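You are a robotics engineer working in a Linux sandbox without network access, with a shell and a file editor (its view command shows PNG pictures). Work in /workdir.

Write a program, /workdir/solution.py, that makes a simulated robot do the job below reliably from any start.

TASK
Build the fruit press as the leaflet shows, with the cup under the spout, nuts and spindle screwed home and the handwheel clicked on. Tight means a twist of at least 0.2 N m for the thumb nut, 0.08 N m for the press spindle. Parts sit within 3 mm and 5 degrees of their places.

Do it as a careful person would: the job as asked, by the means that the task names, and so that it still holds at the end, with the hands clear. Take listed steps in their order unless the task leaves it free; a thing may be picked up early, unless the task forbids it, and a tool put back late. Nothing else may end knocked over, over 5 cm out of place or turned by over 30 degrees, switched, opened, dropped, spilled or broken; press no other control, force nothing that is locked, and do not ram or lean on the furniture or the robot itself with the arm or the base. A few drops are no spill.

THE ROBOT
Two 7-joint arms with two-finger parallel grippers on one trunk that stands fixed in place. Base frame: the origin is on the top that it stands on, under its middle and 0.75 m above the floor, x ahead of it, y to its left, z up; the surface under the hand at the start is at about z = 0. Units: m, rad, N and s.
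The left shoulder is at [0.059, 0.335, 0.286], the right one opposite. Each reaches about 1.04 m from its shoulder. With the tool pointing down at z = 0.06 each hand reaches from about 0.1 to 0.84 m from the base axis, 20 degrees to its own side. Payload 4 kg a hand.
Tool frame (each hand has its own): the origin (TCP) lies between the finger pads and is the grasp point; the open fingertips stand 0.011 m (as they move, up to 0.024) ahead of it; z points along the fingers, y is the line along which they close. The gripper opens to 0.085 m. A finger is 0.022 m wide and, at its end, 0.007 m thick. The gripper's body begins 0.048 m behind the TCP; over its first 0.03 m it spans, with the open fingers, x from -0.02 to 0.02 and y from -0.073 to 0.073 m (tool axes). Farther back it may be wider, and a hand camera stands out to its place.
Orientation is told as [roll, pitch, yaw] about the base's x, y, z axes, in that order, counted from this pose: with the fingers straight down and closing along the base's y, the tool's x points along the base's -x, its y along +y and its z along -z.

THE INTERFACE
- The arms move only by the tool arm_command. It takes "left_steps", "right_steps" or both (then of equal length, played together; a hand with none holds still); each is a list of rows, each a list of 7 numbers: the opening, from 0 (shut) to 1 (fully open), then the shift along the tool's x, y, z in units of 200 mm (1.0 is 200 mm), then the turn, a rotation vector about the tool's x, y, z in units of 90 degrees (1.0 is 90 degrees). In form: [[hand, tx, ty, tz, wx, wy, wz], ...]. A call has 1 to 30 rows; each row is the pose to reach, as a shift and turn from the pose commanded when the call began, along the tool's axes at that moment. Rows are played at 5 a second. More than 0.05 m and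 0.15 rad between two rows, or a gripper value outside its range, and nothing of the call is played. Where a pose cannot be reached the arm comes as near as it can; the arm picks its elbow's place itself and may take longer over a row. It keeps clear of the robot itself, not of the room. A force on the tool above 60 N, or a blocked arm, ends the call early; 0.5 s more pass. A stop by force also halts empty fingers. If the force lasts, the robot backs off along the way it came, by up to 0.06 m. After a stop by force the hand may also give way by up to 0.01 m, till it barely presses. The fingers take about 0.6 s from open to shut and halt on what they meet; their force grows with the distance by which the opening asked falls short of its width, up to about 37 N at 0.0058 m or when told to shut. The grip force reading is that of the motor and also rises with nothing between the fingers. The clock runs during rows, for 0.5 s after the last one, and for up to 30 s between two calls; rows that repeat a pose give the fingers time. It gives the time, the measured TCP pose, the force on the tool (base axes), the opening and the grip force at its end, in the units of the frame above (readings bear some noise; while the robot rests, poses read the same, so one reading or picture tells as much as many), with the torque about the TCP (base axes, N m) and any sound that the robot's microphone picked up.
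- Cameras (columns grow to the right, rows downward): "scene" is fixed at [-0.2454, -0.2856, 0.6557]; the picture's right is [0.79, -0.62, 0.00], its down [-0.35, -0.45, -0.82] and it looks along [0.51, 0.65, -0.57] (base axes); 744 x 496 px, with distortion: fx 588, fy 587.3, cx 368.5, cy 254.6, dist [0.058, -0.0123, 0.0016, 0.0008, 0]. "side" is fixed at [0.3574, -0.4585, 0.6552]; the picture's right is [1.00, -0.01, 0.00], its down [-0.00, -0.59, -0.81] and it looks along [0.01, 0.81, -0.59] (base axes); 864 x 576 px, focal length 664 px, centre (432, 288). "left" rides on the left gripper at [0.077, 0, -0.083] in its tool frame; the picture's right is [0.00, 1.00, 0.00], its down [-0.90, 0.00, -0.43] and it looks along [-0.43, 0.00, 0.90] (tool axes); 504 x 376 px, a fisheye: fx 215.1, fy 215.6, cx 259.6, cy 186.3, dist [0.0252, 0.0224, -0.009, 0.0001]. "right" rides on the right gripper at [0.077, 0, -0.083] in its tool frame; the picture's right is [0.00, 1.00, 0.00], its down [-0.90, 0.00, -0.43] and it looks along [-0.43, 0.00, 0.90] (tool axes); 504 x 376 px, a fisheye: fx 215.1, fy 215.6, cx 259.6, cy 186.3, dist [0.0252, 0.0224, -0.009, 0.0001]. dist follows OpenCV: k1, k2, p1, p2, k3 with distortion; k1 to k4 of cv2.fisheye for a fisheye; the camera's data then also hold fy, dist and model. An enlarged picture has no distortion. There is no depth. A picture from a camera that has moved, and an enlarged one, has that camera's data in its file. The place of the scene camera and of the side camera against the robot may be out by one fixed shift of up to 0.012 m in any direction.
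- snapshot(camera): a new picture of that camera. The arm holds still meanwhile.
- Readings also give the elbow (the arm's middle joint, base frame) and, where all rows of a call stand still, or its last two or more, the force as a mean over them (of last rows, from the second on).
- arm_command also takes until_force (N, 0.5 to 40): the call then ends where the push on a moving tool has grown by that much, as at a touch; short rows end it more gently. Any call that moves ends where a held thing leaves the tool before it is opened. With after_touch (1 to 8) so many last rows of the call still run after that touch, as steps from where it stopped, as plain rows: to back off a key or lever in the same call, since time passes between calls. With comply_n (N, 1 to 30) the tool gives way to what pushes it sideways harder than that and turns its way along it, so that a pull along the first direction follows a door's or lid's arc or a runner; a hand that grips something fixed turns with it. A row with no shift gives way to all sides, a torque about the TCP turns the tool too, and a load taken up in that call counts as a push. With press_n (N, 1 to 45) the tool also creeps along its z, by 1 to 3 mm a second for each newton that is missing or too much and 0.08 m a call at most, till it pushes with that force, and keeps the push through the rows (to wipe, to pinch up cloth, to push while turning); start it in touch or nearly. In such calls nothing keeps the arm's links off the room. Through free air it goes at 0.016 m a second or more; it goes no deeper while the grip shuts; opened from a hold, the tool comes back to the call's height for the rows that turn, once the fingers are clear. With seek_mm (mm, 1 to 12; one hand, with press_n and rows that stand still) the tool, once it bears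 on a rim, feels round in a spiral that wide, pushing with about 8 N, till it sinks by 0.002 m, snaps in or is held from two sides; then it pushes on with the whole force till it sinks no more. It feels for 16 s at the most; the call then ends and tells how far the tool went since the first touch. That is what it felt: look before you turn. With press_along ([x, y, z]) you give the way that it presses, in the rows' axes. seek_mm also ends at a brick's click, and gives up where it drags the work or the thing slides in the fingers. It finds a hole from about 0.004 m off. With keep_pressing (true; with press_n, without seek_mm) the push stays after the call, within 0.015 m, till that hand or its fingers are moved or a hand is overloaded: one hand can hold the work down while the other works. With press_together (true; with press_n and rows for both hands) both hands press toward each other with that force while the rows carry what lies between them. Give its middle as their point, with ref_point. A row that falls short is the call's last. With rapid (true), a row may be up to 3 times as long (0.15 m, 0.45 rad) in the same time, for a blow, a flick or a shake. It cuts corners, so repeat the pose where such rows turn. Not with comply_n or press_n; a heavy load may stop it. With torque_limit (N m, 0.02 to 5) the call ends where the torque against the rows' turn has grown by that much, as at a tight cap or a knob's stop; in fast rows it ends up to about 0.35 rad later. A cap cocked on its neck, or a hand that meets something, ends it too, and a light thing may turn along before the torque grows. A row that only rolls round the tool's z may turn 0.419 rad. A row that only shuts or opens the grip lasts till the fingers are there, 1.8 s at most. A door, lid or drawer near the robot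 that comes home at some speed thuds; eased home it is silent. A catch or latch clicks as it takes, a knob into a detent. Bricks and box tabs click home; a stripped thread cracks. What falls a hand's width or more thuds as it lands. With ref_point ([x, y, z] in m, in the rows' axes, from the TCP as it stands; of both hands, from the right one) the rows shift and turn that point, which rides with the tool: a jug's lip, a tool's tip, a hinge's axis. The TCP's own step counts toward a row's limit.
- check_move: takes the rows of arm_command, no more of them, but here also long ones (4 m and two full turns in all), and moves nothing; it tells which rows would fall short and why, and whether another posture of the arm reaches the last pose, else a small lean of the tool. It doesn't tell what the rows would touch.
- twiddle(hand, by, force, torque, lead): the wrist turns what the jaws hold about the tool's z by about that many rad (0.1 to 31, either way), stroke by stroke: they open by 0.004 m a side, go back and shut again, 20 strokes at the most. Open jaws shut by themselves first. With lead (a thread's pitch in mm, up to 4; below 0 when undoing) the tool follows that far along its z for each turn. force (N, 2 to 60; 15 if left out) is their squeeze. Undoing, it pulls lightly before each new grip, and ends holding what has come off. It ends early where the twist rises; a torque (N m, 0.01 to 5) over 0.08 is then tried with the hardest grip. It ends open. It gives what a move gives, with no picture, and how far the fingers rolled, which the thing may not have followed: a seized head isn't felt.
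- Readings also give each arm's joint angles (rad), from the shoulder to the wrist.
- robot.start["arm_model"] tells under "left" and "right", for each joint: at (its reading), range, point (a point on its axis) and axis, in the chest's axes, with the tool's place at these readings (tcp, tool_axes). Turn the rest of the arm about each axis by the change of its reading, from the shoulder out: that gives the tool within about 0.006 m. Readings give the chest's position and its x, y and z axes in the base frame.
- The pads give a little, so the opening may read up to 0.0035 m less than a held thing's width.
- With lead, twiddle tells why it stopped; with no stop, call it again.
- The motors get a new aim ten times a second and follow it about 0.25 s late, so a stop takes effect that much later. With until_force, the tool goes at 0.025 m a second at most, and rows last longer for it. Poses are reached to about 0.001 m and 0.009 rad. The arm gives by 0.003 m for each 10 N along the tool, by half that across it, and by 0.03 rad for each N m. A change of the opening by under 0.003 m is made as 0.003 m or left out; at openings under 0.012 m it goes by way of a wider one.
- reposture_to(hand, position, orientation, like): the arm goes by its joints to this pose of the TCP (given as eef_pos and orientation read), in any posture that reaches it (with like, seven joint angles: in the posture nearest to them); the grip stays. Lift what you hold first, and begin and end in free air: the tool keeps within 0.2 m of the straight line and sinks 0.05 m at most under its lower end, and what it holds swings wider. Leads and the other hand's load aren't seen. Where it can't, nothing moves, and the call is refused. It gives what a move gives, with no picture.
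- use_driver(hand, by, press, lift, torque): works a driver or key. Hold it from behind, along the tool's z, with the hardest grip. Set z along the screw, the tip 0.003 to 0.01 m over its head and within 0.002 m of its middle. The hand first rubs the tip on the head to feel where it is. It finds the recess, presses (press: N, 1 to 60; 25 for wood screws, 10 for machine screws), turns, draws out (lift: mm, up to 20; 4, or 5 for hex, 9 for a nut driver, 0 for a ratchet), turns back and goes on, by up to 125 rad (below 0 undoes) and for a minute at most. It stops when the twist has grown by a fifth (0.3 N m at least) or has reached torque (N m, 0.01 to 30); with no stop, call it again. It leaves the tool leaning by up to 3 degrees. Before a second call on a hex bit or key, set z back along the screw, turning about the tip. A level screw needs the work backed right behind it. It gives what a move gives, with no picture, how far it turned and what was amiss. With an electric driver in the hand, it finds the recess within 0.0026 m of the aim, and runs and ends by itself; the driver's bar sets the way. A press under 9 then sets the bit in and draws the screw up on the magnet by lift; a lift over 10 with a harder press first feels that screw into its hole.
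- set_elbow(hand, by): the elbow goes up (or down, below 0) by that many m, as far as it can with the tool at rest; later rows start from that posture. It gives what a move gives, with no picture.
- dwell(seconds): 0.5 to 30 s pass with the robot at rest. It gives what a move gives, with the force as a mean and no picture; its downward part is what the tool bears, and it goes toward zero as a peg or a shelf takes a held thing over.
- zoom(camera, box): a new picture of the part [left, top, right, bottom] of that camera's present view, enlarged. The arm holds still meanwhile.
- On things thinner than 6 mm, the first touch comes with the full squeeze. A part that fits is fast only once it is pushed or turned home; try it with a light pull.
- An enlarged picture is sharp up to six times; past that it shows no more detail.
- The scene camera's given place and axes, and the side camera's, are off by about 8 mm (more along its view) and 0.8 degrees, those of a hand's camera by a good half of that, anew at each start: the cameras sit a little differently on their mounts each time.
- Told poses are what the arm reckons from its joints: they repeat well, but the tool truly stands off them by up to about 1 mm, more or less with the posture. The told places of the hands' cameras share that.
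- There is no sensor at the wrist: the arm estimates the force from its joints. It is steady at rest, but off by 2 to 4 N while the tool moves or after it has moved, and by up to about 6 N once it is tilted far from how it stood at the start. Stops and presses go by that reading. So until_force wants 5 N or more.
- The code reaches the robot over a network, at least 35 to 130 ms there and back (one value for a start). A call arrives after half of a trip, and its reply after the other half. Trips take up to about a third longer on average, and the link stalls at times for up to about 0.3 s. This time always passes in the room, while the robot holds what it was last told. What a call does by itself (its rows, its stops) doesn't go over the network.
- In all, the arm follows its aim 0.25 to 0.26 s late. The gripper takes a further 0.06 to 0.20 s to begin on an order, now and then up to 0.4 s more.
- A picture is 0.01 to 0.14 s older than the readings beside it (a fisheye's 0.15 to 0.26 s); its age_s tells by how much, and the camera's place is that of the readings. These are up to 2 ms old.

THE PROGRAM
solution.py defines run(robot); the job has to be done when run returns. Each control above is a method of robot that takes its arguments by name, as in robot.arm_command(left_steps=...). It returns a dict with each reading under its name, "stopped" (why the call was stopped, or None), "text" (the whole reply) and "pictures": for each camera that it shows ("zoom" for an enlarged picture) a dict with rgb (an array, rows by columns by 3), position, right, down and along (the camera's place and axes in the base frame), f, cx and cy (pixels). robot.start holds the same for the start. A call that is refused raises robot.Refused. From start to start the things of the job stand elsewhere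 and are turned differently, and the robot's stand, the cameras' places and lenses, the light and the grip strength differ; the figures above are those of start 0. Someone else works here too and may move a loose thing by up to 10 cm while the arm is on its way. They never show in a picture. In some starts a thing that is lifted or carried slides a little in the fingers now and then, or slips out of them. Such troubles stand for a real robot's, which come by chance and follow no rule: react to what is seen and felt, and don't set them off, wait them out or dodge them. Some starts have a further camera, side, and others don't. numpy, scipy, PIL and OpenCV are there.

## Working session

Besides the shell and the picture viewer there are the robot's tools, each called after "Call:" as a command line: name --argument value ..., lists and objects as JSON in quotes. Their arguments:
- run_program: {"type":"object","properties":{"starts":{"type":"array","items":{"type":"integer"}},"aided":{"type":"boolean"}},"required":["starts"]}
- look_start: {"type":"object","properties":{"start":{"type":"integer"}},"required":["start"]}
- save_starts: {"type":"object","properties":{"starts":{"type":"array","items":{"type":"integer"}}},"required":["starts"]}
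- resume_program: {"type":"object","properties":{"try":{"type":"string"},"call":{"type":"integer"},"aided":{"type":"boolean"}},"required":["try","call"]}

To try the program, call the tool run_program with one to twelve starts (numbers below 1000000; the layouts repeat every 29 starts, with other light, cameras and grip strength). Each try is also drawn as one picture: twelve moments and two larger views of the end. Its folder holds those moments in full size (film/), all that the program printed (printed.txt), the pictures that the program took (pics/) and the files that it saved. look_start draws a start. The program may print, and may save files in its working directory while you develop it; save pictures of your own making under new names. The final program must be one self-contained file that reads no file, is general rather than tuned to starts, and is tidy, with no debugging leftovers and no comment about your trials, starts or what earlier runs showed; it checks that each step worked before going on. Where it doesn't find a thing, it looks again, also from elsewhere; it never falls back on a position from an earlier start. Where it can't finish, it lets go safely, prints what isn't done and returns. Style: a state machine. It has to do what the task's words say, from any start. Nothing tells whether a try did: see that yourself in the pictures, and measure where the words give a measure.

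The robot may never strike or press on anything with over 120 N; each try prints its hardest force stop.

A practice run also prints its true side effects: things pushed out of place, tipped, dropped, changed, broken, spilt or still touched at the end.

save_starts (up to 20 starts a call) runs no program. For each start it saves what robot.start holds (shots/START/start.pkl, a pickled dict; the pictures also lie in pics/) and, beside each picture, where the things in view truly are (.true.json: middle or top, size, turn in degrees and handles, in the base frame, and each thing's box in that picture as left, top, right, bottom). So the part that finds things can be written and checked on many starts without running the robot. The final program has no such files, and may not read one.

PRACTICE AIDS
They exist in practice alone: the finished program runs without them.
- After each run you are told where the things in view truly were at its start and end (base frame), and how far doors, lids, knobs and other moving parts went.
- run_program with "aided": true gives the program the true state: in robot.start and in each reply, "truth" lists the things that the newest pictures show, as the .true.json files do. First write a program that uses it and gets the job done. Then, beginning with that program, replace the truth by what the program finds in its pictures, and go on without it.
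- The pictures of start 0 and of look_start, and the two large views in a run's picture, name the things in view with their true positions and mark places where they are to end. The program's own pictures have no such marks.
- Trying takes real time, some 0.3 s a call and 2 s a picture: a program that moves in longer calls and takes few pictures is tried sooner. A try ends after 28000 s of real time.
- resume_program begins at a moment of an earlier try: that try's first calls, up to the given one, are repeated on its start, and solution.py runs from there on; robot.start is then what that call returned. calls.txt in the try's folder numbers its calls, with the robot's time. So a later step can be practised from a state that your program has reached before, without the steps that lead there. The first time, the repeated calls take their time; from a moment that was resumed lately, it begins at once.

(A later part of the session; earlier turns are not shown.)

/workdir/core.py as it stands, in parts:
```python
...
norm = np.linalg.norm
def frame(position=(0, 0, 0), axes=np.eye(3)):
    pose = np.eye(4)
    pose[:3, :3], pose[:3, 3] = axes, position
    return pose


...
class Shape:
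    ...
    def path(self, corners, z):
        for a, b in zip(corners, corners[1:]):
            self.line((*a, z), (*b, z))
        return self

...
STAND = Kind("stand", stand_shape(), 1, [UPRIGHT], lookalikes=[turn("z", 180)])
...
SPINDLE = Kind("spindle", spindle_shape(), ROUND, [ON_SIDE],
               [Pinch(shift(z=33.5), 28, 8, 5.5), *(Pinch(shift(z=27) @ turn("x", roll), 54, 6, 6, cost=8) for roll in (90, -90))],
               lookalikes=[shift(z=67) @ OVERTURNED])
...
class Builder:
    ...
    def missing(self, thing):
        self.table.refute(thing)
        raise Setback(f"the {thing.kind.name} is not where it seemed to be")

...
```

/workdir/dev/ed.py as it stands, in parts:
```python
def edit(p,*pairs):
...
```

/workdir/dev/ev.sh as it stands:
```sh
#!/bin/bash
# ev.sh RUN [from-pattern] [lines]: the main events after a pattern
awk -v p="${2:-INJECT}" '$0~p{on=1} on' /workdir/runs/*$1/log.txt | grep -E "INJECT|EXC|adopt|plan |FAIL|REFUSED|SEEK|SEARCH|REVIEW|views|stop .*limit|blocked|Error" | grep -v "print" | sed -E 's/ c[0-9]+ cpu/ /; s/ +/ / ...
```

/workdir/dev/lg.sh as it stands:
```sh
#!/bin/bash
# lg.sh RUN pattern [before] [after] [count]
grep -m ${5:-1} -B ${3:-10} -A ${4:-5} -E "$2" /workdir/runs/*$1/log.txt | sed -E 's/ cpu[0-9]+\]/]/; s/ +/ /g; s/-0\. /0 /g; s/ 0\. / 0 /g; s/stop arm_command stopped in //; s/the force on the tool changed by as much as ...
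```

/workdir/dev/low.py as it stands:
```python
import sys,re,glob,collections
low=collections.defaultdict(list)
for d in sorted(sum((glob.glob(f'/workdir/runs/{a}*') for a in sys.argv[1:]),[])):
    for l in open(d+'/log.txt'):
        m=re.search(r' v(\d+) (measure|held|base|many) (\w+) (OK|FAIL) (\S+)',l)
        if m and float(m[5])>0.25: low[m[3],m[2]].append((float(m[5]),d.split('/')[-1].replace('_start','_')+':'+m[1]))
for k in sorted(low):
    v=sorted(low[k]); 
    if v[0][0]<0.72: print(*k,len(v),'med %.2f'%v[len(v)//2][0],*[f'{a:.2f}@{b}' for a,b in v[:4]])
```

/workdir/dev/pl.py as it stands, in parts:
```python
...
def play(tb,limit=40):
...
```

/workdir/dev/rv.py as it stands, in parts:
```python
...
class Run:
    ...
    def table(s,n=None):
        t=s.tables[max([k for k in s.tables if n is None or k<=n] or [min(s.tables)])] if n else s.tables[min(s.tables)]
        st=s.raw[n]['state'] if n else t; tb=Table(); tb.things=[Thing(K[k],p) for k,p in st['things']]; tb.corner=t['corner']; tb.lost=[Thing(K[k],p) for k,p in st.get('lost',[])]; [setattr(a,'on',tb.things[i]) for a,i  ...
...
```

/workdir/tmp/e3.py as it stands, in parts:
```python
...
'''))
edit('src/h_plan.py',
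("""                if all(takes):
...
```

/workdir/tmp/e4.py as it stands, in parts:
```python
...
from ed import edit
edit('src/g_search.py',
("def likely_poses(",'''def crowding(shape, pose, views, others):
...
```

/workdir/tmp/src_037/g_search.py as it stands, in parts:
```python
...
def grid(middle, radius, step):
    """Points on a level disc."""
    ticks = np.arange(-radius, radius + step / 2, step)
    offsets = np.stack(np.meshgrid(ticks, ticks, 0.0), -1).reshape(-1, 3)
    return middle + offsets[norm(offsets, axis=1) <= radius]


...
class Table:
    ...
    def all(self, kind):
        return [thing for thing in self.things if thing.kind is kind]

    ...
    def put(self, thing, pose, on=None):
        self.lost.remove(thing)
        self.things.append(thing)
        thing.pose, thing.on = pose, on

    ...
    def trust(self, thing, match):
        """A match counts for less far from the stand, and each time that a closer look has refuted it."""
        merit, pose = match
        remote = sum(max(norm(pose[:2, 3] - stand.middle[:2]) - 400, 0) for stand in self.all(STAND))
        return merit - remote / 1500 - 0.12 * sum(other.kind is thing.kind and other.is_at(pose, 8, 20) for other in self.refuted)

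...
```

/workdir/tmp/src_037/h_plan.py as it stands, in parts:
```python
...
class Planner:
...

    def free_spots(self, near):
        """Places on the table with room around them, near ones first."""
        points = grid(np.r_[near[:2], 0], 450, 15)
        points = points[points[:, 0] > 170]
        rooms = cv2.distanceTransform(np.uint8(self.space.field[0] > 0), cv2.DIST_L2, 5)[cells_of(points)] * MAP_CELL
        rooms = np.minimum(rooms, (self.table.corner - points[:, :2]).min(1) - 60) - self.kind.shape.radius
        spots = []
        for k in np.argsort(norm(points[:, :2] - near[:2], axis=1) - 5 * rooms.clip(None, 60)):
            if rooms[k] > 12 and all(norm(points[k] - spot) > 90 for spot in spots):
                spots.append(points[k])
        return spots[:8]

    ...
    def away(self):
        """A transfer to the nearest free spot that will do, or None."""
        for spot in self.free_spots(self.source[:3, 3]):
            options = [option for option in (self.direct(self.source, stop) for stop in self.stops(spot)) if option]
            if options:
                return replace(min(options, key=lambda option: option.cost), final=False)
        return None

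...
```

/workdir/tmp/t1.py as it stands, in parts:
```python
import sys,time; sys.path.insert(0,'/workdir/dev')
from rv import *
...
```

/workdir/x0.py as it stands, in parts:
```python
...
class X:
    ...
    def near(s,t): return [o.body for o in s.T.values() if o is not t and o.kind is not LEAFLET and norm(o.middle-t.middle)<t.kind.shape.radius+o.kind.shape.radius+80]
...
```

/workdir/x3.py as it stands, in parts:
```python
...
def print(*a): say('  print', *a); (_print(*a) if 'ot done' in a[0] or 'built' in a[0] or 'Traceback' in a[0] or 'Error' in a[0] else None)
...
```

Call:
run_program --starts '[0,2,3,5,9,11,13,15,17,18]' --aided true

```text
start 0: the program ran to its end; ended at 1933 s after 969 calls; force stops 0; side effects: fp yoke was dropped, not set down; fp pan was dropped, not set down; fp nut1 was dropped, not set down; picture: runs/037_start0/film.png
truly, at the start (base frame, m): press stand middle [0.359, 0.338, 0.101], turned -92.0 degrees; juice cup middle [0.421, 0.64, 0.02], turned 78.0 degrees; juice pan middle [0.422, 0.52, 0.012], turned -90.0 degrees; oak stave middle [0.247, 0.113, 0.047], turned -78.0 degrees; oak stave middle [0.263, 0.043, 0.047], turned -78.0 degrees; oak stave middle [0.286, 0.122, 0.047], turned -78.0 degrees; oak stave middle [0.302, 0.051, 0.047], turned -78.0 degrees; oak stave middle [0.325, 0.13, 0.047], turned -78.0 degrees; oak stave middle [0.341, 0.06, 0.047], turned -78.0 degrees; basket hoop middle [0.143, 0.601, 0.008], turned 161.0 degrees; press plunger middle [0.441, 0.156, 0.039], turned -93.0 degrees; press yoke middle [0.134, 0.153, 0.01], turned 108.0 degrees; thumb nut middle [0.448, 0.71, 0.008], turned -26.0 degrees; thumb nut middle [0.205, 0.414, 0.008], turned -140.0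 degrees; press spindle middle [0.514, 0.014, 0.014], turned -62.0 degrees; handwheel middle [0.598, 0.013, 0.009], turned -113.0 degrees
truly, at the end (base frame, m): press stand middle [0.359, 0.338, 0.101], turned -92.0 degrees; juice cup middle [0.293, 0.341, 0.033], turned 38.0 degrees; juice pan middle [0.376, 0.337, 0.072], turned -93.0 degrees; oak stave middle [0.423, 0.315, 0.099], turned 57.0 degrees; oak stave middle [0.355, 0.358, 0.099], turned 57.0 degrees; oak stave middle [0.392, 0.377, 0.099], turned -3.0 degrees; oak stave middle [0.354, 0.319, 0.099], turned -63.0 degrees; oak stave middle [0.387, 0.296, 0.099], turned 177.0 degrees; oak stave middle [0.425, 0.354, 0.099], turned -63.0 degrees; basket hoop middle [0.39, 0.337, 0.129], turned 87.0 degrees; press plunger middle [0.39, 0.337, 0.115], turned -74.0 degrees; press yoke middle [0.389, 0.338, 0.176], turned 88.0 degrees; thumb nut middle [0.392, 0.42, 0.19], turned -80.0 degrees; thumb nut middle [0.386, 0.254, 0.19], turned 106.0 degrees; press spindle middle [0.389, 0.338, 0.187], turned -60.0 degrees; handwheel middle [0.389, 0.338, 0.211], turned -85.0 degrees
The fruit press is built.

start 2: the program ran to its end; ended at 2082 s after 1026 calls; force stops 0; side effects: none; picture: runs/037_start2/film.png
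truly, at the start (base frame, m): press stand middle [0.378, 0.026, 0.101], turned -86.0 degrees; juice cup middle [0.177, 0.328, 0.02], turned 174.0 degrees; juice pan middle [0.402, 0.354, 0.012], turned -51.0 degrees; oak stave middle [0.249, -0.131, 0.047], turned -96.0 degrees; oak stave middle [0.242, -0.203, 0.047], turned -96.0 degrees; oak stave middle [0.289, -0.135, 0.047], turned -96.0 degrees; oak stave middle [0.282, -0.207, 0.047], turned -96.0 degrees; oak stave middle [0.328, -0.139, 0.047], turned -96.0 degrees; oak stave middle [0.321, -0.211, 0.047], turned -96.0 degrees; basket hoop middle [0.194, 0.216, 0.008], turned -22.0 degrees; press plunger middle [0.449, -0.152, 0.039], turned -106.0 degrees; press yoke middle [0.23, 0.02, 0.01], turned -90.0 degrees; thumb nut middle [0.163, 0.084, 0.008], turned 57.0 degrees; thumb nut middle [0.15, 0.031, 0.008], turned -93.0 degrees; press spindle middle [0.131, -0.175, 0.014], turned 99.0 degrees; handwheel middle [0.61, -0.295, 0.009], turned 97.0 degrees
truly, at the end (base frame, m): press stand middle [0.378, 0.026, 0.101], turned -87.0 degrees; juice cup middle [0.312, 0.022, 0.033], turned 170.0 degrees; juice pan middle [0.395, 0.027, 0.072], turned -86.0 degrees; oak stave middle [0.443, 0.011, 0.099], turned -116.0 degrees; oak stave middle [0.372, 0.046, 0.099], turned -116.0 degrees; oak stave middle [0.405, 0.069, 0.099], turned 4.0 degrees; oak stave middle [0.374, 0.006, 0.099], turned -56.0 degrees; oak stave middle [0.41, -0.011, 0.099], turned 4.0 degrees; oak stave middle [0.44, 0.05, 0.099], turned -56.0 degrees; basket hoop middle [0.406, 0.029, 0.129], turned -26.0 degrees; press plunger middle [0.406, 0.029, 0.115], turned -108.0 degrees; press yoke middle [0.408, 0.027, 0.176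], turned -87.0 degrees; thumb nut middle [0.403, 0.11, 0.19], turned 45.0 degrees; thumb nut middle [0.412, -0.056, 0.19], turned -143.0 degrees; press spindle middle [0.408, 0.027, 0.187], turned -157.0 degrees; handwheel middle [0.408, 0.027, 0.211], turned -162.0 degrees
The fruit press is built.

start 3: the program ran to its end; ended at 2614 s after 1152 calls; force stops 0; side effects: none; picture: runs/037_start3/film.png
truly, at the start (base frame, m): press stand middle [0.326, -0.008, 0.101], turned -90.0 degrees; juice cup middle [0.248, 0.326, 0.02], turned -77.0 degrees; juice pan middle [0.365, 0.179, 0.012], turned -95.0 degrees; oak stave middle [0.198, -0.253, 0.047], turned -80.0 degrees; oak stave middle [0.21, -0.324, 0.047], turned -80.0 degrees; oak stave middle [0.237, -0.246, 0.047], turned -80.0 degrees; oak stave middle [0.25, -0.317, 0.047], turned -80.0 degrees; oak stave middle [0.276, -0.239, 0.047], turned -80.0 degrees; oak stave middle [0.289, -0.31, 0.047], turned -80.0 degrees; basket hoop middle [0.038, 0.121, 0.008], turned -95.0 degrees; press plunger middle [0.083, -0.183, 0.039], turned 32.0 degrees; press yoke middle [0.185, -0.048, 0.01], turned -89.0 degrees; thumb nut middle [0.112, -0.002, 0.008], turned 72.0 degrees; thumb nut middle [0.1, -0.066, 0.008], turned 36.0 degrees; press spindle middle [0.379, -0.359, 0.014], turned -6.0 degrees; handwheel middle [0.451, -0.254, 0.009], turned -5.0 degrees
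truly, at the end (base frame, m): press stand middle [0.326, -0.008, 0.101], turned -91.0 degrees; juice cup middle [0.26, -0.008, 0.033], turned -145.0 degrees; juice pan middle [0.345, -0.009, 0.072], turned -90.0 degrees; oak stave middle [0.323, 0.011, 0.099], turned 60.0 degrees; oak stave middle [0.323, -0.028, 0.099], turned -60.0 degrees; oak stave middle [0.357, 0.03, 0.099], turned 180.0 degrees; oak stave middle [0.392, 0.01, 0.099], turned -60.0 degrees; oak stave middle [0.357, -0.049, 0.099], turned -180.0 degrees; oak stave middle [0.392, -0.029, 0.099], turned -121.0 degrees; basket hoop middle [0.357, -0.008, 0.129], turned -150.0 degrees; press plunger middle [0.356, -0.009, 0.115], turned 9.0 degrees; press yoke middle [0.356, -0.008, 0.176], turned -91.0 degrees; thumb nut middle [0.356, -0.092, 0.19], turned 94.0 degrees; thumb nut middle [0.357, 0.074, 0.19], turned -56.0 degrees; press spindle middle [0.356, -0.008, 0.187], turned -17.0 degrees; handwheel middle [0.356, -0.008, 0.211], turned 32.0 degrees
The fruit press is built.

start 5: the program ran to its end; ended at 2310 s after 996 calls; force stops 0; side effects: none; picture: runs/037_start5/film.png
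truly, at the start (base frame, m): press stand middle [0.407, 0.072, 0.101], turned -87.0 degrees; juice cup middle [0.194, 0.294, 0.02], turned -131.0 degrees; juice pan middle [0.447, 0.364, 0.012], turned 140.0 degrees; oak stave middle [0.262, -0.158, 0.047], turned -95.0 degrees; oak stave middle [0.256, -0.23, 0.047], turned -95.0 degrees; oak stave middle [0.302, -0.162, 0.047], turned -95.0 degrees; oak stave middle [0.296, -0.233, 0.047], turned -95.0 degrees; oak stave middle [0.342, -0.165, 0.047], turned -95.0 degrees; oak stave middle [0.336, -0.237, 0.047], turned -95.0 degrees; basket hoop middle [0.158, 0.15, 0.008], turned -81.0 degrees; press plunger middle [0.447, -0.131, 0.039], turned -91.0 degrees; press yoke middle [0.154, -0.106, 0.01], turned -109.0 degrees; thumb nut middle [0.164, 0.04, 0.008], turned -141.0 degrees; thumb nut middle [0.269, 0.036, 0.008], turned 114.0 degrees; press spindle middle [0.493, -0.244, 0.014], turned -35.0 degrees; handwheel middle [0.56, -0.362, 0.009], turned 116.0 degrees
truly, at the end (base frame, m): press stand middle [0.407, 0.072, 0.101], turned -87.0 degrees; juice cup middle [0.343, 0.069, 0.033], turned 157.0 degrees; juice pan middle [0.425, 0.074, 0.072], turned -86.0 degrees; oak stave middle [0.474, 0.058, 0.099], turned -116.0 degrees; oak stave middle [0.406, 0.052, 0.099], turned 125.0 degrees; oak stave middle [0.435, 0.115, 0.099], turned 5.0 degrees; oak stave middle [0.47, 0.098, 0.099], turned 125.0 degrees; oak stave middle [0.442, 0.035, 0.099], turned -177.0 degrees; oak stave middle [0.535, -0.029, 0.017], turned 0.0 degrees; basket hoop middle [0.158, 0.15, 0.008], turned -81.0 degrees; press plunger middle [0.444, -0.108, 0.039], turned -106.0 degrees; press yoke middle [0.154, -0.106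, 0.01], turned -109.0 degrees; thumb nut middle [0.164, 0.04, 0.008], turned -141.0 degrees; thumb nut middle [0.269, 0.036, 0.008], turned 114.0 degrees; press spindle middle [0.493, -0.244, 0.014], turned -35.0 degrees; handwheel middle [0.56, -0.362, 0.009], turned 116.0 degrees
Not done: stave 6, hoop, plunger, yoke, thumb nut 1, thumb nut 2, spindle, handwheel

start 9: the program ran to its end; ended at 2096 s after 994 calls; force stops 0; side effects: fp cup was dropped, not set down; fp pan was dropped, not set down; picture: runs/037_start9/film.png
truly, at the start (base frame, m): press stand middle [0.353, -0.045, 0.101], turned -80.0 degrees; juice cup middle [0.352, 0.388, 0.02], turned -101.0 degrees; juice pan middle [0.326, 0.186, 0.012], turned -89.0 degrees; oak stave middle [0.154, -0.23, 0.047], turned -78.0 degrees; oak stave middle [0.168, -0.3, 0.047], turned -78.0 degrees; oak stave middle [0.193, -0.221, 0.047], turned -78.0 degrees; oak stave middle [0.207, -0.292, 0.047], turned -78.0 degrees; oak stave middle [0.232, -0.213, 0.047], turned -78.0 degrees; oak stave middle [0.247, -0.284, 0.047], turned -78.0 degrees; basket hoop middle [0.083, 0.176, 0.008], turned -127.0 degrees; press plunger middle [0.38, -0.21, 0.039], turned -90.0 degrees; press yoke middle [0.178, -0.019, 0.01], turned -84.0 degrees; thumb nut middle [0.166, 0.285, 0.008], turned -127.0 degrees; thumb nut middle [0.104, 0.061, 0.008], turned -172.0 degrees; press spindle middle [0.414, -0.325, 0.014], turned -107.0 degrees; handwheel middle [0.593, -0.298, 0.009], turned 134.0 degrees
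truly, at the end (base frame, m): press stand middle [0.353, -0.045, 0.101], turned -80.0 degrees; juice cup middle [0.29, -0.056, 0.033], turned -133.0 degrees; juice pan middle [0.371, -0.041, 0.072], turned -80.0 degrees; oak stave middle [0.414, -0.013, 0.099], turned -49.0 degrees; oak stave middle [0.346, -0.025, 0.099], turned -109.0 degrees; oak stave middle [0.377, 0.0, 0.099], turned -169.0 degrees; oak stave middle [0.354, -0.065, 0.099], turned -50.0 degrees; oak stave middle [0.391, -0.078, 0.099], turned -170.0 degrees; oak stave middle [0.421, -0.052, 0.099], turned -110.0 degrees; basket hoop middle [0.383, -0.039, 0.129], turned 101.0 degrees; press plunger middle [0.383, -0.04, 0.115], turned -85.0 degrees; press yoke middle [0.382, -0.038, 0.176], turned -79.0 degrees; thumb nut middle [0.368, 0.042, 0.19], turned -125.0 degrees; thumb nut middle [0.397, -0.121, 0.19], turned 13.0 degrees; press spindle middle [0.382, -0.038, 0.187], turned -72.0 degrees; handwheel middle [0.382, -0.038, 0.211], turned -103.0 degrees
The fruit press is built.

start 11: the program ran to its end; ended at 2063 s after 1029 calls; force stops 0; side effects: none; picture: runs/037_start11/film.png
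truly, at the start (base frame, m): press stand middle [0.38, 0.405, 0.101], turned -89.0 degrees; juice cup middle [0.391, 0.812, 0.02], turned -44.0 degrees; juice pan middle [0.388, 0.622, 0.012], turned -91.0 degrees; oak stave middle [0.249, 0.21, 0.047], turned -98.0 degrees; oak stave middle [0.239, 0.139, 0.047], turned -98.0 degrees; oak stave middle [0.289, 0.204, 0.047], turned -98.0 degrees; oak stave middle [0.278, 0.133, 0.047], turned -98.0 degrees; oak stave middle [0.329, 0.199, 0.047], turned -98.0 degrees; oak stave middle [0.318, 0.127, 0.047], turned -98.0 degrees; basket hoop middle [0.123, 0.655, 0.008], turned -40.0 degrees; press plunger middle [0.409, 0.244, 0.039], turned -96.0 degrees; press yoke middle [0.235, 0.452, 0.01], turned -85.0 degrees; thumb nut middle [0.168, 0.402, 0.008], turned -83.0 degrees; thumb nut middle [0.268, 0.587, 0.008], turned -112.0 degrees; press spindle middle [0.584, 0.117, 0.014], turned -136.0 degrees; handwheel middle [0.505, 0.189, 0.009], turned -90.0 degrees
truly, at the end (base frame, m): press stand middle [0.38, 0.405, 0.101], turned -89.0 degrees; juice cup middle [0.315, 0.403, 0.033], turned 68.0 degrees; juice pan middle [0.398, 0.406, 0.072], turned -88.0 degrees; oak stave middle [0.446, 0.388, 0.099], turned 62.0 degrees; oak stave middle [0.376, 0.425, 0.099], turned 62.0 degrees; oak stave middle [0.41, 0.447, 0.099], turned 2.0 degrees; oak stave middle [0.377, 0.386, 0.099], turned -58.0 degrees; oak stave middle [0.412, 0.367, 0.099], turned 2.0 degrees; oak stave middle [0.445, 0.427, 0.099], turned -58.0 degrees; basket hoop middle [0.411, 0.407, 0.129], turned -28.0 degrees; press plunger middle [0.412, 0.407, 0.115], turned -50.0 degrees; press yoke middle [0.411, 0.405, 0.176], turned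 -89.0 degrees; thumb nut middle [0.412, 0.322, 0.19], turned -176.0 degrees; thumb nut middle [0.409, 0.488, 0.19], turned -136.0 degrees; press spindle middle [0.411, 0.405, 0.187], turned -99.0 degrees; handwheel middle [0.411, 0.405, 0.211], turned 16.0 degrees
The fruit press is built.

start 13: the program ran to its end; ended at 2506 s after 1252 calls; force stops 0; side effects: fp nut1 was dropped, not set down; picture: runs/037_start13/film.png
truly, at the start (base frame, m): press stand middle [0.327, 0.057, 0.101], turned -91.0 degrees; juice cup middle [0.122, 0.236, 0.02], turned 154.0 degrees; juice pan middle [0.292, 0.254, 0.012], turned 0.0 degrees; oak stave middle [0.242, -0.094, 0.047], turned -91.0 degrees; oak stave middle [0.241, -0.166, 0.047], turned -91.0 degrees; oak stave middle [0.282, -0.094, 0.047], turned -91.0 degrees; oak stave middle [0.281, -0.166, 0.047], turned -91.0 degrees; oak stave middle [0.322, -0.095, 0.047], turned -91.0 degrees; oak stave middle [0.321, -0.167, 0.047], turned -91.0 degrees; basket hoop middle [0.233, 0.443, 0.008], turned 82.0 degrees; press plunger middle [0.391, -0.113, 0.039], turned -178.0 degrees; press yoke middle [0.13, 0.003, 0.01], turned 59.0 degrees; thumb nut middle [0.183, 0.131, 0.008], turned -154.0 degrees; thumb nut middle [0.086, 0.163, 0.008], turned -60.0 degrees; press spindle middle [0.176, -0.195, 0.014], turned 175.0 degrees; handwheel middle [0.531, -0.258, 0.009], turned 175.0 degrees
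truly, at the end (base frame, m): press stand middle [0.327, 0.057, 0.101], turned -91.0 degrees; juice cup middle [0.262, 0.059, 0.033], turned 153.0 degrees; juice pan middle [0.344, 0.057, 0.072], turned -91.0 degrees; oak stave middle [0.391, 0.037, 0.099], turned -121.0 degrees; oak stave middle [0.323, 0.078, 0.099], turned -121.0 degrees; oak stave middle [0.357, 0.098, 0.099], turned -1.0 degrees; oak stave middle [0.323, 0.038, 0.099], turned -61.0 degrees; oak stave middle [0.356, 0.017, 0.099], turned 179.0 degrees; oak stave middle [0.391, 0.077, 0.099], turned -61.0 degrees; basket hoop middle [0.358, 0.058, 0.129], turned 149.0 degrees; press plunger middle [0.358, 0.058, 0.115], turned -171.0 degrees; press yoke middle [0.357, 0.057, 0.176], turned 88.0 degrees; thumb nut middle [0.355, -0.026, 0.19], turned 152.0 degrees; thumb nut middle [0.359, 0.14, 0.19], turned -98.0 degrees; press spindle middle [0.357, 0.057, 0.187], turned -46.0 degrees; handwheel middle [0.357, 0.057, 0.211], turned -74.0 degrees
The fruit press is built.

start 15: the program ran to its end; ended at 2849 s after 1258 calls; force stops 0; side effects: none; picture: runs/037_start15/film.png
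truly, at the start (base frame, m): press stand middle [0.414, 0.123, 0.101], turned -92.0 degrees; juice cup middle [0.267, 0.365, 0.02], turned 80.0 degrees; juice pan middle [0.39, 0.335, 0.012], turned -83.0 degrees; oak stave middle [0.286, -0.077, 0.047], turned -100.0 degrees; oak stave middle [0.273, -0.148, 0.047], turned -100.0 degrees; oak stave middle [0.325, -0.085, 0.047], turned -100.0 degrees; oak stave middle [0.312, -0.155, 0.047], turned -100.0 degrees; oak stave middle [0.365, -0.092, 0.047], turned -100.0 degrees; oak stave middle [0.352, -0.163, 0.047], turned -100.0 degrees; basket hoop middle [0.234, 0.248, 0.008], turned -174.0 degrees; press plunger middle [0.473, -0.044, 0.039], turned -6.0 degrees; press yoke middle [0.133, 0.13, 0.01], turned 15.0 degrees; thumb nut middle [0.139, 0.349, 0.008], turned 91.0 degrees; thumb nut middle [0.209, 0.008, 0.008], turned -141.0 degrees; press spindle middle [0.077, -0.143, 0.014], turned 29.0 degrees; handwheel middle [0.674, -0.176, 0.009], turned -27.0 degrees
truly, at the end (base frame, m): press stand middle [0.414, 0.123, 0.101], turned -92.0 degrees; juice cup middle [0.348, 0.126, 0.033], turned 9.0 degrees; juice pan middle [0.433, 0.122, 0.072], turned -92.0 degrees; oak stave middle [0.479, 0.101, 0.099], turned -122.0 degrees; oak stave middle [0.412, 0.142, 0.099], turned -122.0 degrees; oak stave middle [0.447, 0.162, 0.099], turned -1.0 degrees; oak stave middle [0.411, 0.103, 0.099], turned -62.0 degrees; oak stave middle [0.444, 0.082, 0.099], turned -2.0 degrees; oak stave middle [0.48, 0.141, 0.099], turned -62.0 degrees; basket hoop middle [0.445, 0.122, 0.129], turned 148.0 degrees; press plunger middle [0.445, 0.122, 0.115], turned 38.0 degrees; press yoke middle [0.444, 0.122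, 0.176], turned 87.0 degrees; thumb nut middle [0.447, 0.205, 0.19], turned -117.0 degrees; thumb nut middle [0.441, 0.039, 0.19], turned 179.0 degrees; press spindle middle [-0.019, -0.181, 0.013], turned -9.0 degrees; handwheel middle [0.674, -0.176, 0.009], turned -27.0 degrees
Not done: spindle, handwheel

start 17: the program ran to its end; ended at 1840 s after 897 calls; force stops 0; side effects: none; picture: runs/037_start17/film.png
truly, at the start (base frame, m): press stand middle [0.412, -0.001, 0.101], turned -89.0 degrees; juice cup middle [0.562, 0.337, 0.02], turned 81.0 degrees; juice pan middle [0.383, 0.21, 0.012], turned -84.0 degrees; oak stave middle [0.279, -0.163, 0.047], turned -95.0 degrees; oak stave middle [0.274, -0.234, 0.047], turned -95.0 degrees; oak stave middle [0.319, -0.166, 0.047], turned -95.0 degrees; oak stave middle [0.313, -0.238, 0.047], turned -95.0 degrees; oak stave middle [0.359, -0.169, 0.047], turned -95.0 degrees; oak stave middle [0.353, -0.241, 0.047], turned -95.0 degrees; basket hoop middle [0.217, 0.284, 0.008], turned 166.0 degrees; press plunger middle [0.45, -0.163, 0.039], turned -84.0 degrees; press yoke middle [0.236, 0.061, 0.01], turned -101.0 degrees; thumb nut middle [0.099, -0.039, 0.008], turned 78.0 degrees; thumb nut middle [0.156, -0.036, 0.008], turned -138.0 degrees; press spindle middle [0.217, -0.302, 0.014], turned 104.0 degrees; handwheel middle [0.574, -0.256, 0.009], turned -133.0 degrees
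truly, at the end (base frame, m): press stand middle [0.412, -0.001, 0.101], turned -89.0 degrees; juice cup middle [0.346, -0.001, 0.033], turned 81.0 degrees; juice pan middle [0.428, -0.001, 0.072], turned -87.0 degrees; oak stave middle [0.476, -0.018, 0.099], turned -118.0 degrees; oak stave middle [0.405, 0.018, 0.099], turned -117.0 degrees; oak stave middle [0.438, 0.04, 0.099], turned 4.0 degrees; oak stave middle [0.407, -0.022, 0.099], turned -57.0 degrees; oak stave middle [0.443, -0.04, 0.099], turned 4.0 degrees; oak stave middle [0.474, 0.022, 0.099], turned -56.0 degrees; basket hoop middle [0.44, 0.0, 0.129], turned 32.0 degrees; press plunger middle [0.439, 0.001, 0.115], turned -69.0 degrees; press yoke middle [0.441, 0.0, 0.176], turned -89.0 degrees; thumb nut middle [0.44, 0.083, 0.19], turned -153.0 degrees; thumb nut middle [0.443, -0.083, 0.19], turned -158.0 degrees; press spindle middle [0.441, 0.0, 0.187], turned 88.0 degrees; handwheel middle [0.441, 0.0, 0.211], turned -13.0 degrees
The fruit press is built.

start 18: the program ran to its end; ended at 2070 s after 1023 calls; force stops 0; side effects: none; picture: runs/037_start18/film.png
truly, at the start (base frame, m): press stand middle [0.352, 0.479, 0.101], turned -97.0 degrees; juice cup middle [0.449, 0.793, 0.02], turned -151.0 degrees; juice pan middle [0.37, 0.686, 0.012], turned -91.0 degrees; oak stave middle [0.21, 0.27, 0.047], turned -111.0 degrees; oak stave middle [0.184, 0.202, 0.047], turned -111.0 degrees; oak stave middle [0.247, 0.255, 0.047], turned -111.0 degrees; oak stave middle [0.221, 0.188, 0.047], turned -111.0 degrees; oak stave middle [0.284, 0.241, 0.047], turned -111.0 degrees; oak stave middle [0.259, 0.174, 0.047], turned -111.0 degrees; basket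 hoop middle [0.206, 0.67, 0.008], turned -88.0 degrees; press plunger middle [0.393, 0.294, 0.039], turned -117.0 degrees; press yoke middle [0.085, 0.499, 0.01], turned -30.0 degrees; thumb nut middle [0.193, 0.385, 0.008], turned -104.0 degrees; thumb nut middle [0.045, 0.614, 0.008], turned -80.0 degrees; press spindle middle [0.458, 0.116, 0.014], turned -96.0 degrees; handwheel middle [0.549, 0.206, 0.009], turned 80.0 degrees
truly, at the end (base frame, m): press stand middle [0.352, 0.479, 0.101], turned -97.0 degrees; juice cup middle [0.288, 0.487, 0.033], turned -150.0 degrees; juice pan middle [0.37, 0.477, 0.072], turned -96.0 degrees; oak stave middle [0.415, 0.453, 0.099], turned 54.0 degrees; oak stave middle [0.35, 0.5, 0.099], turned -126.0 degrees; oak stave middle [0.386, 0.516, 0.099], turned 174.0 degrees; oak stave middle [0.346, 0.46, 0.099], turned -66.0 degrees; oak stave middle [0.378, 0.437, 0.099], turned -6.0 degrees; oak stave middle [0.418, 0.493, 0.099], turned 114.0 degrees; basket hoop middle [0.382, 0.477, 0.129], turned -96.0 degrees; press plunger middle [0.384, 0.477, 0.115], turned -81.0 degrees; press yoke middle [0.383, 0.476, 0.176], turned -97.0 degrees; thumb nut middle [0.372, 0.393, 0.19], turned -167.0 degrees; thumb nut middle [0.392, 0.557, 0.19], turned -152.0 degrees; press spindle middle [0.383, 0.476, 0.187], turned 116.0 degrees; handwheel middle [0.383, 0.476, 0.211], turned 178.0 degrees
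The fruit press is built.
```

```bash
cd /workdir; rm -rf runs/037*/pics; for d in runs/037*; do echo "== $d: $(grep -E 'INJECT|Slipped the' $d/log.txt | sed -E 's/ c[0-9]+ cpu[0-9]+\]//; s/ +/ /g; s/EXC Slipped the part slipped out of the fingers/REAL/; s/\[ *([-0-9.]+) ([-0-9.]+) ([-0-9.]+) [^]]*\]/z\3/' | tr '\n' ';')"; done; echo; bash dev/ev.sh 037_start5 "plan stave_6" 22 140; echo; bash dev/ev.sh 037_start15 "INJECT spindle" 22 140
```

```text
== runs/037_start0: [257 INJECT pan 0.21 z265.1;[835 INJECT yoke 0.43 z150.1;[997 INJECT nut 0.45 z152.3;
== runs/037_start11: [177 INJECT cup 0.88 z273.4;[241 INJECT nut 0.89 z76.2;[368 INJECT cup 0.74 z257.6;
== runs/037_start13: [1047 INJECT nut 0.12 z147.2;[1639 REAL;[1690 INJECT nut 0.97 z281.8;[1908 INJECT nut 0.33 z150.7;
== runs/037_start15: [1408 INJECT spindle 0.27 z304.8;
== runs/037_start17: [808 INJECT yoke 0.54 z186.5;[915 INJECT yoke 0.82 z126.3;
== runs/037_start18: [166 INJECT cup 0.30 z147.1;[250 INJECT cup 0.61 z327.3;[769 INJECT stave 0.48 z115.2;
== runs/037_start2: [531 INJECT stave 0.33 z138.;[938 INJECT hoop 0.46 z197.9;[1426 INJECT nut 0.75 z212.2;
== runs/037_start3: [423 INJECT stave 0.97 z338.7;[1452 INJECT nut 0.55 z161.2;[1542 REAL;[1689 INJECT nut 0.39 z168.7;
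== runs/037_start5: [328 INJECT stave 0.28 z184.1;[564 INJECT stave 0.88 z316.1;[851 REAL;[1335 INJECT stave 0.75 z124.9;
== runs/037_start9: [210 INJECT cup 0.70 z235.;[297 INJECT cup 0.68 z281.1;[420 INJECT pan 0.48 z265.5;

[1484 547] plan stave_6 plunger right cost 0 w 18 lean 0 0 RELAY [ 449 -131 0 0 0 -147] [ 449 -131 0 0 0 -150.]
[1548 570] plan stave_6 plunger right cost 0 w 18 lean 0 0 RELAY [ 450 -130 -0 0 0 -152] [ 450 -130 0 0 0 -150 ]
[1596 597] plan stave_6 plunger right cost 0 w 18 lean 0 0 RELAY [ 450 -130 -0 0 0 -147] [ 450 -130 0 0 0 -150 ]
[1652 625] plan stave_6 plunger right cost 0 w 18 lean 0 0 RELAY [ 451 -129 -0 0 0 -151] [ 451 -129 0 0 0 -150 ]
[1708 657] plan stave_6 plunger right cost 0 w 18 lean 0 0 RELAY [ 451 -129 -0 0 0 -147] [ 451 -129 0 0 0 -150 ]
[1764 688] plan stave_6 plunger right cost 0 w 18 lean 0 0 RELAY [ 452 -128 -0 0 0 -148 ] [ 452 -128 0 0 0 -150 ]
[1823 716] plan stave_6 plunger right cost 0 w 18 lean 0 0 RELAY [ 452 -128 -0 0 0 -147] [ 452 -128 0 0 0 -150 ]
[1875 749] plan stave_6 plunger right cost 0 w 18 lean 0 0 RELAY [ 452 -128 -0 0 0 -149] [ 452 -128 0 0 0 -150 ]
[1935 775] plan stave_6 plunger right cost 0 w 18 lean 0 0 RELAY [ 453 -127 -0 0 0 -148] [ 453 -127 0 0 0 -150 ]
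[1989 803] plan stave_6 plunger right cost 0 w 18 lean 0 0 RELAY [ 453 -127 -0 0 0 -150] [ 453 -127 0 0 0 -150 ]
[2044 828] plan stave_6 plunger right cost 0 w 18 lean 0 0 RELAY [ 454 -127 -0 0 0 -148] [ 439 -112 0 0 0 -150 ]
[2093 854] plan stave_6 plunger right cost 0 w 18 lean 0 0 RELAY [ 440 -111 -0 0 0 -148] [ 440 -111 0 0 0 -150 ]
[2148 880] plan stave_6 plunger right cost 0 w 18 lean 0 0 RELAY [ 441 -110 -0 0 0 -151] [ 441 -110 0 0 0 -150 ]
[2202 901] plan stave_6 plunger right cost 0 w 18 lean 0 0 RELAY [ 442 -109 -0 0 0 -148 ] [ 442 -109 0 0 0 -150 ]
[2253 924] plan stave_6 plunger right cost 0 w 18 lean 0 0 RELAY [ 442 -109 -0 0 0 -147] [ 442 -109 0 0 0 -150 ]

[1408 142] INJECT spindle 0.27 [ 61 -72 304 -10 -65 61]
[1412 142] EXC Slipped injected
[1412 142] REVIEW spindle left [ 45 -91 25 ]
[1445 145] views [208, 209, 210]
[1445 167] adopt False spindle 0.60 [ -38 -201 14 -2 90 45] next ['0.36', '0.30']
[1445 167] SEARCH spindle left 
[1505 178] adopt False spindle 0.39 [ 404 -748 14 -1 90 -32] next ['0.33', '0.32']
[1505 178] SEARCH spindle right 
[1505 178] REVIEW spindle right [414 123 90 ]
[1541 179] views [247, 248, 249]
[1541 202] adopt False spindle 0.49 [ 352 -49 47 -177 66 92] next ['0.45', '0.44']
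[1541 202] REVIEW spindle left [ 319 -120 25 ]
[1594 203] views [250, 251, 252]
[1594 223] adopt False spindle 0.30 [ 309 -254 44 -175 18 103] next ['0.26', '0.25']
[1594 223] REVIEW spindle left [ 45 -91 25 ]
[1646 225] views [253, 254, 255]
[1646 247] adopt False spindle 0.65 [ -34 -202 14 0 90 55] next ['0.56', '0.50']
[1646 247] SEARCH spindle right 
[1707 261] adopt False spindle 0.36 [ 407 -747 14 179 90 146] next ['0.29', '0.27']
[1707 261] SEARCH spindle right 
[1707 261] REVIEW spindle right [414 123 90 ]
[1752 263] views [292, 293, 294]
```

```bash
cd /workdir; export OMP_NUM_THREADS=1 OPENCV_FOR_THREADS_NUM=1; cat > tmp/e1.py <<'E'
import sys; sys.path.insert(0,'/workdir/dev')
from ed import edit
edit('src/g_search.py',
(('        """A match counts for less far from the stand,','        return merit - remote'),
'''        """A match counts for less far from the stand and the thing's last place, and each time that a closer look has refuted it."""
        merit, pose = match
        remote = max(min(norm((pose - known.pose)[:2, 3]) for known in [thing, *self.all(STAND)]) - 400, 0) * bool(self.all(STAND))
'''))
edit('src/h_plan.py',
('''        """A transfer to the nearest free spot that will do, or None."""
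        for spot in self.free_spots(self.source[:3, 3]):
''','''        """A transfer to the nearest other free spot that will do, or None."""
        for spot in self.free_spots(self.source[:3, 3], beyond=120):
'''),
('''    def free_spots(self, near):
        """Places on the table with room around them, near ones first."""
        points = grid(np.r_[near[:2], 0], 450, 15)
        points = points[points[:, 0] > 170]
''','''    def free_spots(self, near, beyond=0):
        """Places on the table with room around them, beyond a distance from a point, near ones first."""
        points = grid(np.r_[near[:2], 0], 450, 15)
        points = points[(points[:, 0] > 170) & (norm(points[:, :2] - near[:2], axis=1) >= beyond)]
'''))
E
python3 tmp/e1.py; grep -n -A5 "def trust" src/g_search.py; grep -n "Thing(kind, shift())" src/*.py; grep -E "views|adopt" runs/037_start5/log.txt | tail -5 | cut -c1-150;  grep -n "plan stave_6" runs/037_start5/log.txt | head -1 | cut -c1-60; grep -B8 -m1 "plan stave_6" runs/037_start5/log.txt | cut -c1-150
```

```text
254:    def trust(self, thing, match):
255-        """A match counts for less far from the stand and the thing's last place, and each time that a closer look has refuted it."""
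256-        merit, pose = match
257-        remote = max(min(norm((pose - known.pose)[:2, 3]) for known in [thing, *self.all(STAND)]) - 400, 0) * bool(self.all(STAND))
258-        return merit - remote / 1500 - 0.12 * sum(other.kind is thing.kind and other.is_at(pose, 8, 20) for other in self.refuted)
259-
src/i_builder.py:255:        table.things, table.lost = [], [Thing(kind, shift()) for kind in INVENTORY]
[876 c423 cpu243]   adopt True stave 0.88 [ 364.8 -171.4    2.2   76.2   -0.6  112.7] next ['0.87', '0.85']
[1033 c467 cpu311]   views [124, 125, 126]
[1033 c467 cpu326]   adopt True stave 0.96 [ 400.5 -173.2   10.9   90.3   25.9  179.8] next ['0.95', '0.95']
[1364 c591 cpu481]   views [149, 150, 151]
[1364 c591 cpu509]   adopt True stave 0.93 [392.2 -25.   14.   -0.1   0.  -64.6] next ['0.63', '0.60']
355:[1484 c646 cpu547]   plan stave_6 plunger right cost 0.0
[1471 c636 cpu518]   v162 base pan OK 0.99  d [ 0.1 -0.2 -0.  -0.  -0.  -0. ] -> [ 436.5   74.2   60.    -0.     0.  -175.4]
[1471 c637 cpu518]   v163 held stave OK 0.95  d [-0.4 -0.2 -0.6 -0.1 -0.4  0. ] -> [404.7  52.3  86.5   0.3   0.3 -55.2]
[1480 c643 cpu518]   stop arm_command stopped in row 11 (right hand): the force on the tool changed by as much as was asked; the commanded pose now  h
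[1480 c643 cpu518] CHECK stave 5 right 
[1484 c646 cpu518]   v164 measure stave OK 0.96  d [-0.4 -0.2 -0.1 -0.3 -0.3  0.2] -> [403.7  51.4  63.9  -0.3  -0.6 -55. ]
[1484 c646 cpu518] CHOOSE stave 5 right 
[1484 c646 cpu518]   print stave 5: in place
[1484 c646 cpu518] CHOOSE stave 5 right 
[1484 c646 cpu547]   plan stave_6 plunger right cost 0.0 w 18 lean 0 0 RELAY [ 449.  -131.    -0.     0.     0.  -147.5] [ 449. -131.    0.    0.    0
```

```bash
cd /workdir; export OMP_NUM_THREADS=1 OPENCV_FOR_THREADS_NUM=1; cat > tmp/e1.py <<'E'
import sys; sys.path.insert(0,'/workdir/dev')
from ed import edit
edit('src/g_search.py',
(('        """A match counts for less far from the stand','        return merit - remote'),
'''        """A match counts for less far from both the stand and the thing's last place, and each time that it was refuted."""
        merit, pose = match
        remote = sum(max(min(norm((pose - known.pose)[:2, 3]) for known in (thing, stand)) - 400, 0) for stand in self.all(STAND))
'''))
E
python3 tmp/e1.py; python3 build.py x2.py x3.py; timeout 250 python3 dev/rev.py 037_start15:v210,v255 | cut -c1-200
cat > tmp/t1.py <<'E'
import sys,time; sys.path.insert(0,'/workdir/dev')
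from pl import *
def j(a):
    if a==0:
        tb=Run('037_start15').table(255); s=[t for t in tb.lost if t.kind is SPINDLE][0]
        tb.put(s,frame((-34,-202,14),Rotation.from_euler('xyz',[0,90,55],degrees=True).as_matrix())); return play(tb,8)
    tb=Run('037_start5').table(165); return play(tb,6)
with Pool(2) as p:
    for o in p.imap(j,[0,1]): print(o)
E
timeout 320 python3 tmp/t1.py | cut -c1-400
```

```text
2088 lines
037_start15 v210 26s adopt spindle 0.58 [-39, -201, 14, -2, 90, 46] next [0.29, 0.29]
037_start15 v255 25s adopt spindle 0.66 [-35, -203, 14, 1, 90, 56] next [0.31, 0.3]
['spindle l 19 w28 42/48', 'handwheel r 5 w55 12/12']
['plunger l 0 w18 0/0 RELAY', 'SETBACK', 'stave l 73 w70 13/36 RELAY', 'stave r 22 w36 30/60 RELAY', 'stave r 1 w8 0/0']
```

```bash
cd /workdir; for d in runs/037*; do echo "== $(basename $d): $(grep -E 'EXC|SEEK|SEARCH|REFUSED' $d/log.txt | grep -v 'injected' | sed -E 's/ c[0-9]+ cpu[0-9]+\]//; s/ +/ /g; s/EXC (Setback|Slipped) (the )?//; s/is not where it seemed to be/MISSING/; s/(REFUSED).*/\1/; s/(SEARCH).*/\1/' | tr '\n' ';' | cut -c1-420)"; done; python3 dev/low.py 037 | cut -c1-170
```

```text
== 037_start0: [1434 SEEK;
== 037_start11: 
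== 037_start13: [1233 fingers did not close on the nut;[1288 fingers did not close on the nut;[1316 SEARCH;[1357 SEARCH;[1494 fingers did not close on the nut;[1639 part slipped out of the fingers;[1726 SEARCH;[2234 REFUSED;
== 037_start15: [1296 REFUSED;[1296 EXC Refused row 1 steps farther than a row can; nothing moved;[1445 SEARCH;[1505 SEARCH;[1646 SEARCH;[1707 SEARCH;[1871 spindle MISSING;[1904 SEARCH;[1966 SEARCH;[2097 SEARCH;[2158 SEARCH;[2288 no hand can take the spindle to its place;[2337 no hand can take the spindle to its place;[2387 no hand can take the spindle to its place;[2460 spindle MISSING;[2491 SEARCH;[2552 SEARCH;[2642 SEARCH;[2697 S
== 037_start17: [629 hoop MISSING;
== 037_start18: [331 cup MISSING;[1229 fingers did not close on the nut;
== 037_start2: [654 stave MISSING;
== 037_start3: [686 no hand can take the stave to its place;[772 hand touched something on its way;[848 hand touched something on its way;[930 hand touched something on its way;[998 hand touched something on its way;[1542 part slipped out of the fingers;
== 037_start5: [682 hand touched something on its way;[750 hand touched something on its way;[851 part slipped out of the fingers;[1000 stave MISSING;
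== 037_start9: [583 pan MISSING;
cup many 51 med 0.95 0.39@037_18:72 0.83@037_3:86 0.84@037_17:142 0.87@037_3:188
cup measure 53 med 0.99 0.46@037_18:69 0.55@037_18:68 0.74@037_11:79 0.86@037_18:62
nut held 77 med 0.95 0.64@037_18:189 0.68@037_18:191 0.69@037_18:187 0.75@037_13:286
nut many 46 med 0.96 0.42@037_13:192 0.44@037_13:187 0.47@037_13:182 0.78@037_15:446
nut measure 391 med 0.91 0.56@037_13:232 0.56@037_13:234 0.58@037_13:239 0.60@037_13:233
pan held 40 med 0.98 0.45@037_9:78 0.91@037_3:60 0.92@037_15:69 0.92@037_3:58
pan many 61 med 0.85 0.39@037_9:86 0.50@037_9:82 0.66@037_13:192 0.72@037_15:488
pan measure 38 med 0.99 0.31@037_9:79 0.44@037_9:83 0.91@037_9:76 0.93@037_9:75
rack many 16 med 0.79 0.70@037_13:228 0.71@037_18:184 0.71@037_2:102 0.72@037_0:153
spindle many 3 med 0.29 0.28@037_15:304 0.29@037_15:407 0.69@037_13:228
spindle measure 129 med 0.98 0.65@037_3:258 0.66@037_11:239 0.77@037_3:252 0.86@037_18:257
stand base 58 med 0.89 0.68@037_5:54 0.69@037_11:94 0.70@037_2:51 0.73@037_13:51
stand many 108 med 0.87 0.70@037_15:488 0.71@037_13:294 0.72@037_2:141 0.74@037_13:192
stave many 96 med 0.91 0.57@037_5:100 0.69@037_3:121 0.72@037_3:117 0.76@037_3:125
yoke base 133 med 0.97 0.71@037_0:205 0.77@037_0:208 0.78@037_11:210 0.79@037_9:237
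yoke held 31 med 0.98 0.69@037_18:178 0.70@037_18:176 0.80@037_17:145 0.82@037_13:133
```

```bash
cd /workdir; bash dev/lg.sh 037_start15 "row 1 steps" 9 8 | grep -v "print\|many" | cut -c1-170; echo; bash dev/lg.sh 037_start13 "did not close" 6 0 | cut -c1-150; echo;  bash dev/lg.sh 037_start18 "did not close" 6 0 | cut -c1-150; echo; bash dev/lg.sh 037_start3 "hand touched" 6 0 2| cut -c1-150
```

```text
[1177 c657] v187 measure nut OK 0.96 d [0 0 -1.1 0 0 0 ] -> [448. 204.7 186.5 0.1 -0.1 -17.7]
[1191 c660] v188 measure nut OK 0.94 d [0 0 -0.3 0 0 0 ] -> [448. 204.7 186.2 0.1 -0.1 -17.7]
[1204 c663] v189 measure nut OK 0.96 d [ 0 0.1 -0.5 0 0 0 ] -> [448. 204.7 185.7 0.1 -0.1 -17.7]
[1218 c666] v190 measure nut OK 0.95 d [0 0 -0.9 0 0 0 ] -> [448. 204.7 184.7 0.1 -0.1 -17.7]
[1231 c669] v191 measure nut OK 0.96 d [ 0 0.1 -0.2 0 0 0 ] -> [448. 204.8 184.5 0.1 -0.2 -17.7]
[1244 c672] v192 measure nut OK 0.92 d [ 0 0. -0.8 0 0 0 ] -> [448.1 204.8 183.7 0.1 -0.2 -17.7]
[1258 c675] v193 measure nut OK 0.92 d [0 -0.1 -0.6 0 0 0 ] -> [448. 204.7 183.1 0.1 -0.2 -17.7]
[1271 c678] v194 measure nut OK 0.96 d [ 0 0. -0.7 0 0 0 ] -> [448. 204.8 182.5 0.1 -0.2 -17.7]
[1296 c681] v195 measure nut OK 0.87 d [0 0 0 0 0 0.] -> [448. 204.7 182.4 0.1 -0.2 -17.7]
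[1296 c682] REFUSED arm_command row 1 steps farther than a row can; nothing moved [0.94, 0.97, 0.01, 0.63, -0.01, 1.55, -1.14] 0
[1296 c682] EXC Refused row 1 steps farther than a row can; nothing moved
[1296 c682] RECOVER thumb nut 2 right 
[1298 c683] CHOOSE thumb nut 2 right 
[1298 c683] REVIEW thumb nut 2 right [448. 204.7 90. ]
[1324 c693] views [196, 197, 198]

[1201 c682] CHOOSE thumb nut 2 left 
[1201 c682] plan thumb_nut_2 nut left cost 0.0 w 27.6 lean 1 0 [361.4 142.9 190.3 0.8 0.1 148.5] [359.5 140. 190.4 0 0 148.5]
[1201 c682] APPROACH thumb nut 2 left 
[1214 c685] v183 measure nut OK 0.62 (0.29 0.65 of 5) d [-4.2 4. -0.1 0 0 0 ] -> [362.9 137.3 190.3 0.8 0.1 148.5]
[1214 c685] GRIP thumb nut 2 left 
[1222 c691] v184 measure nut OK 0.61 (0.61 0.65 of 4) d [-1. 0 0 0 0 -0.] -> [363.7 136.8 190.2 0.8 0.1 148.5]
[1233 c699] EXC Setback the fingers did not close on the nut

[1201 c665] CHOOSE yoke left 
[1201 c665] plan thumb_nut_1 nut right cost 4.7 w 27.6 lean 24 24 [194.4 387.2 0 0 0 -75. ] [ 373. 392.8 190.4 0 0 -111.7]
[1201 c665] APPROACH thumb nut 1 left 
[1214 c671] v180 measure nut OK 0.93 (0.93 0.58 of 1) d [ 1.1 -1.3 0 0 0 0 ] -> [193.4 385.8 0 0 0 -75. ]
[1214 c671] GRIP thumb nut 1 right 
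[1223 c677] v181 measure nut OK 1.00 d [-0.1 -0.2 0 0 0 0 ] -> [193.1 385.8 0 0 0 -75. ]
[1229 c680] EXC Setback the fingers did not close on the nut

[736 c384] CHOOSE stave 6 right 
[736 c384] plan stave_6 stave right cost 61.4 w 70 lean 2 12 RELAY [446.4 55.4 3. -88. -11.6 -0.7] [139.8 203. 4. -90. 0 -90. ]
[736 c384] APPROACH stave 6 right 
[770 c387] v114 measure stave OK 0.95 d [ 0.8 0.2 -0.1 0.1 -0.5 0 ] -> [447.2 55.3 2.9 -88. -11.6 -0.1]
[770 c387] GRIP stave 6 right 
[772 c388] row 6 (right hand): TOUCH None
[772 c388] EXC Setback the hand touched something on its way
[772 c388] print grip: the hand touched something on its way
```

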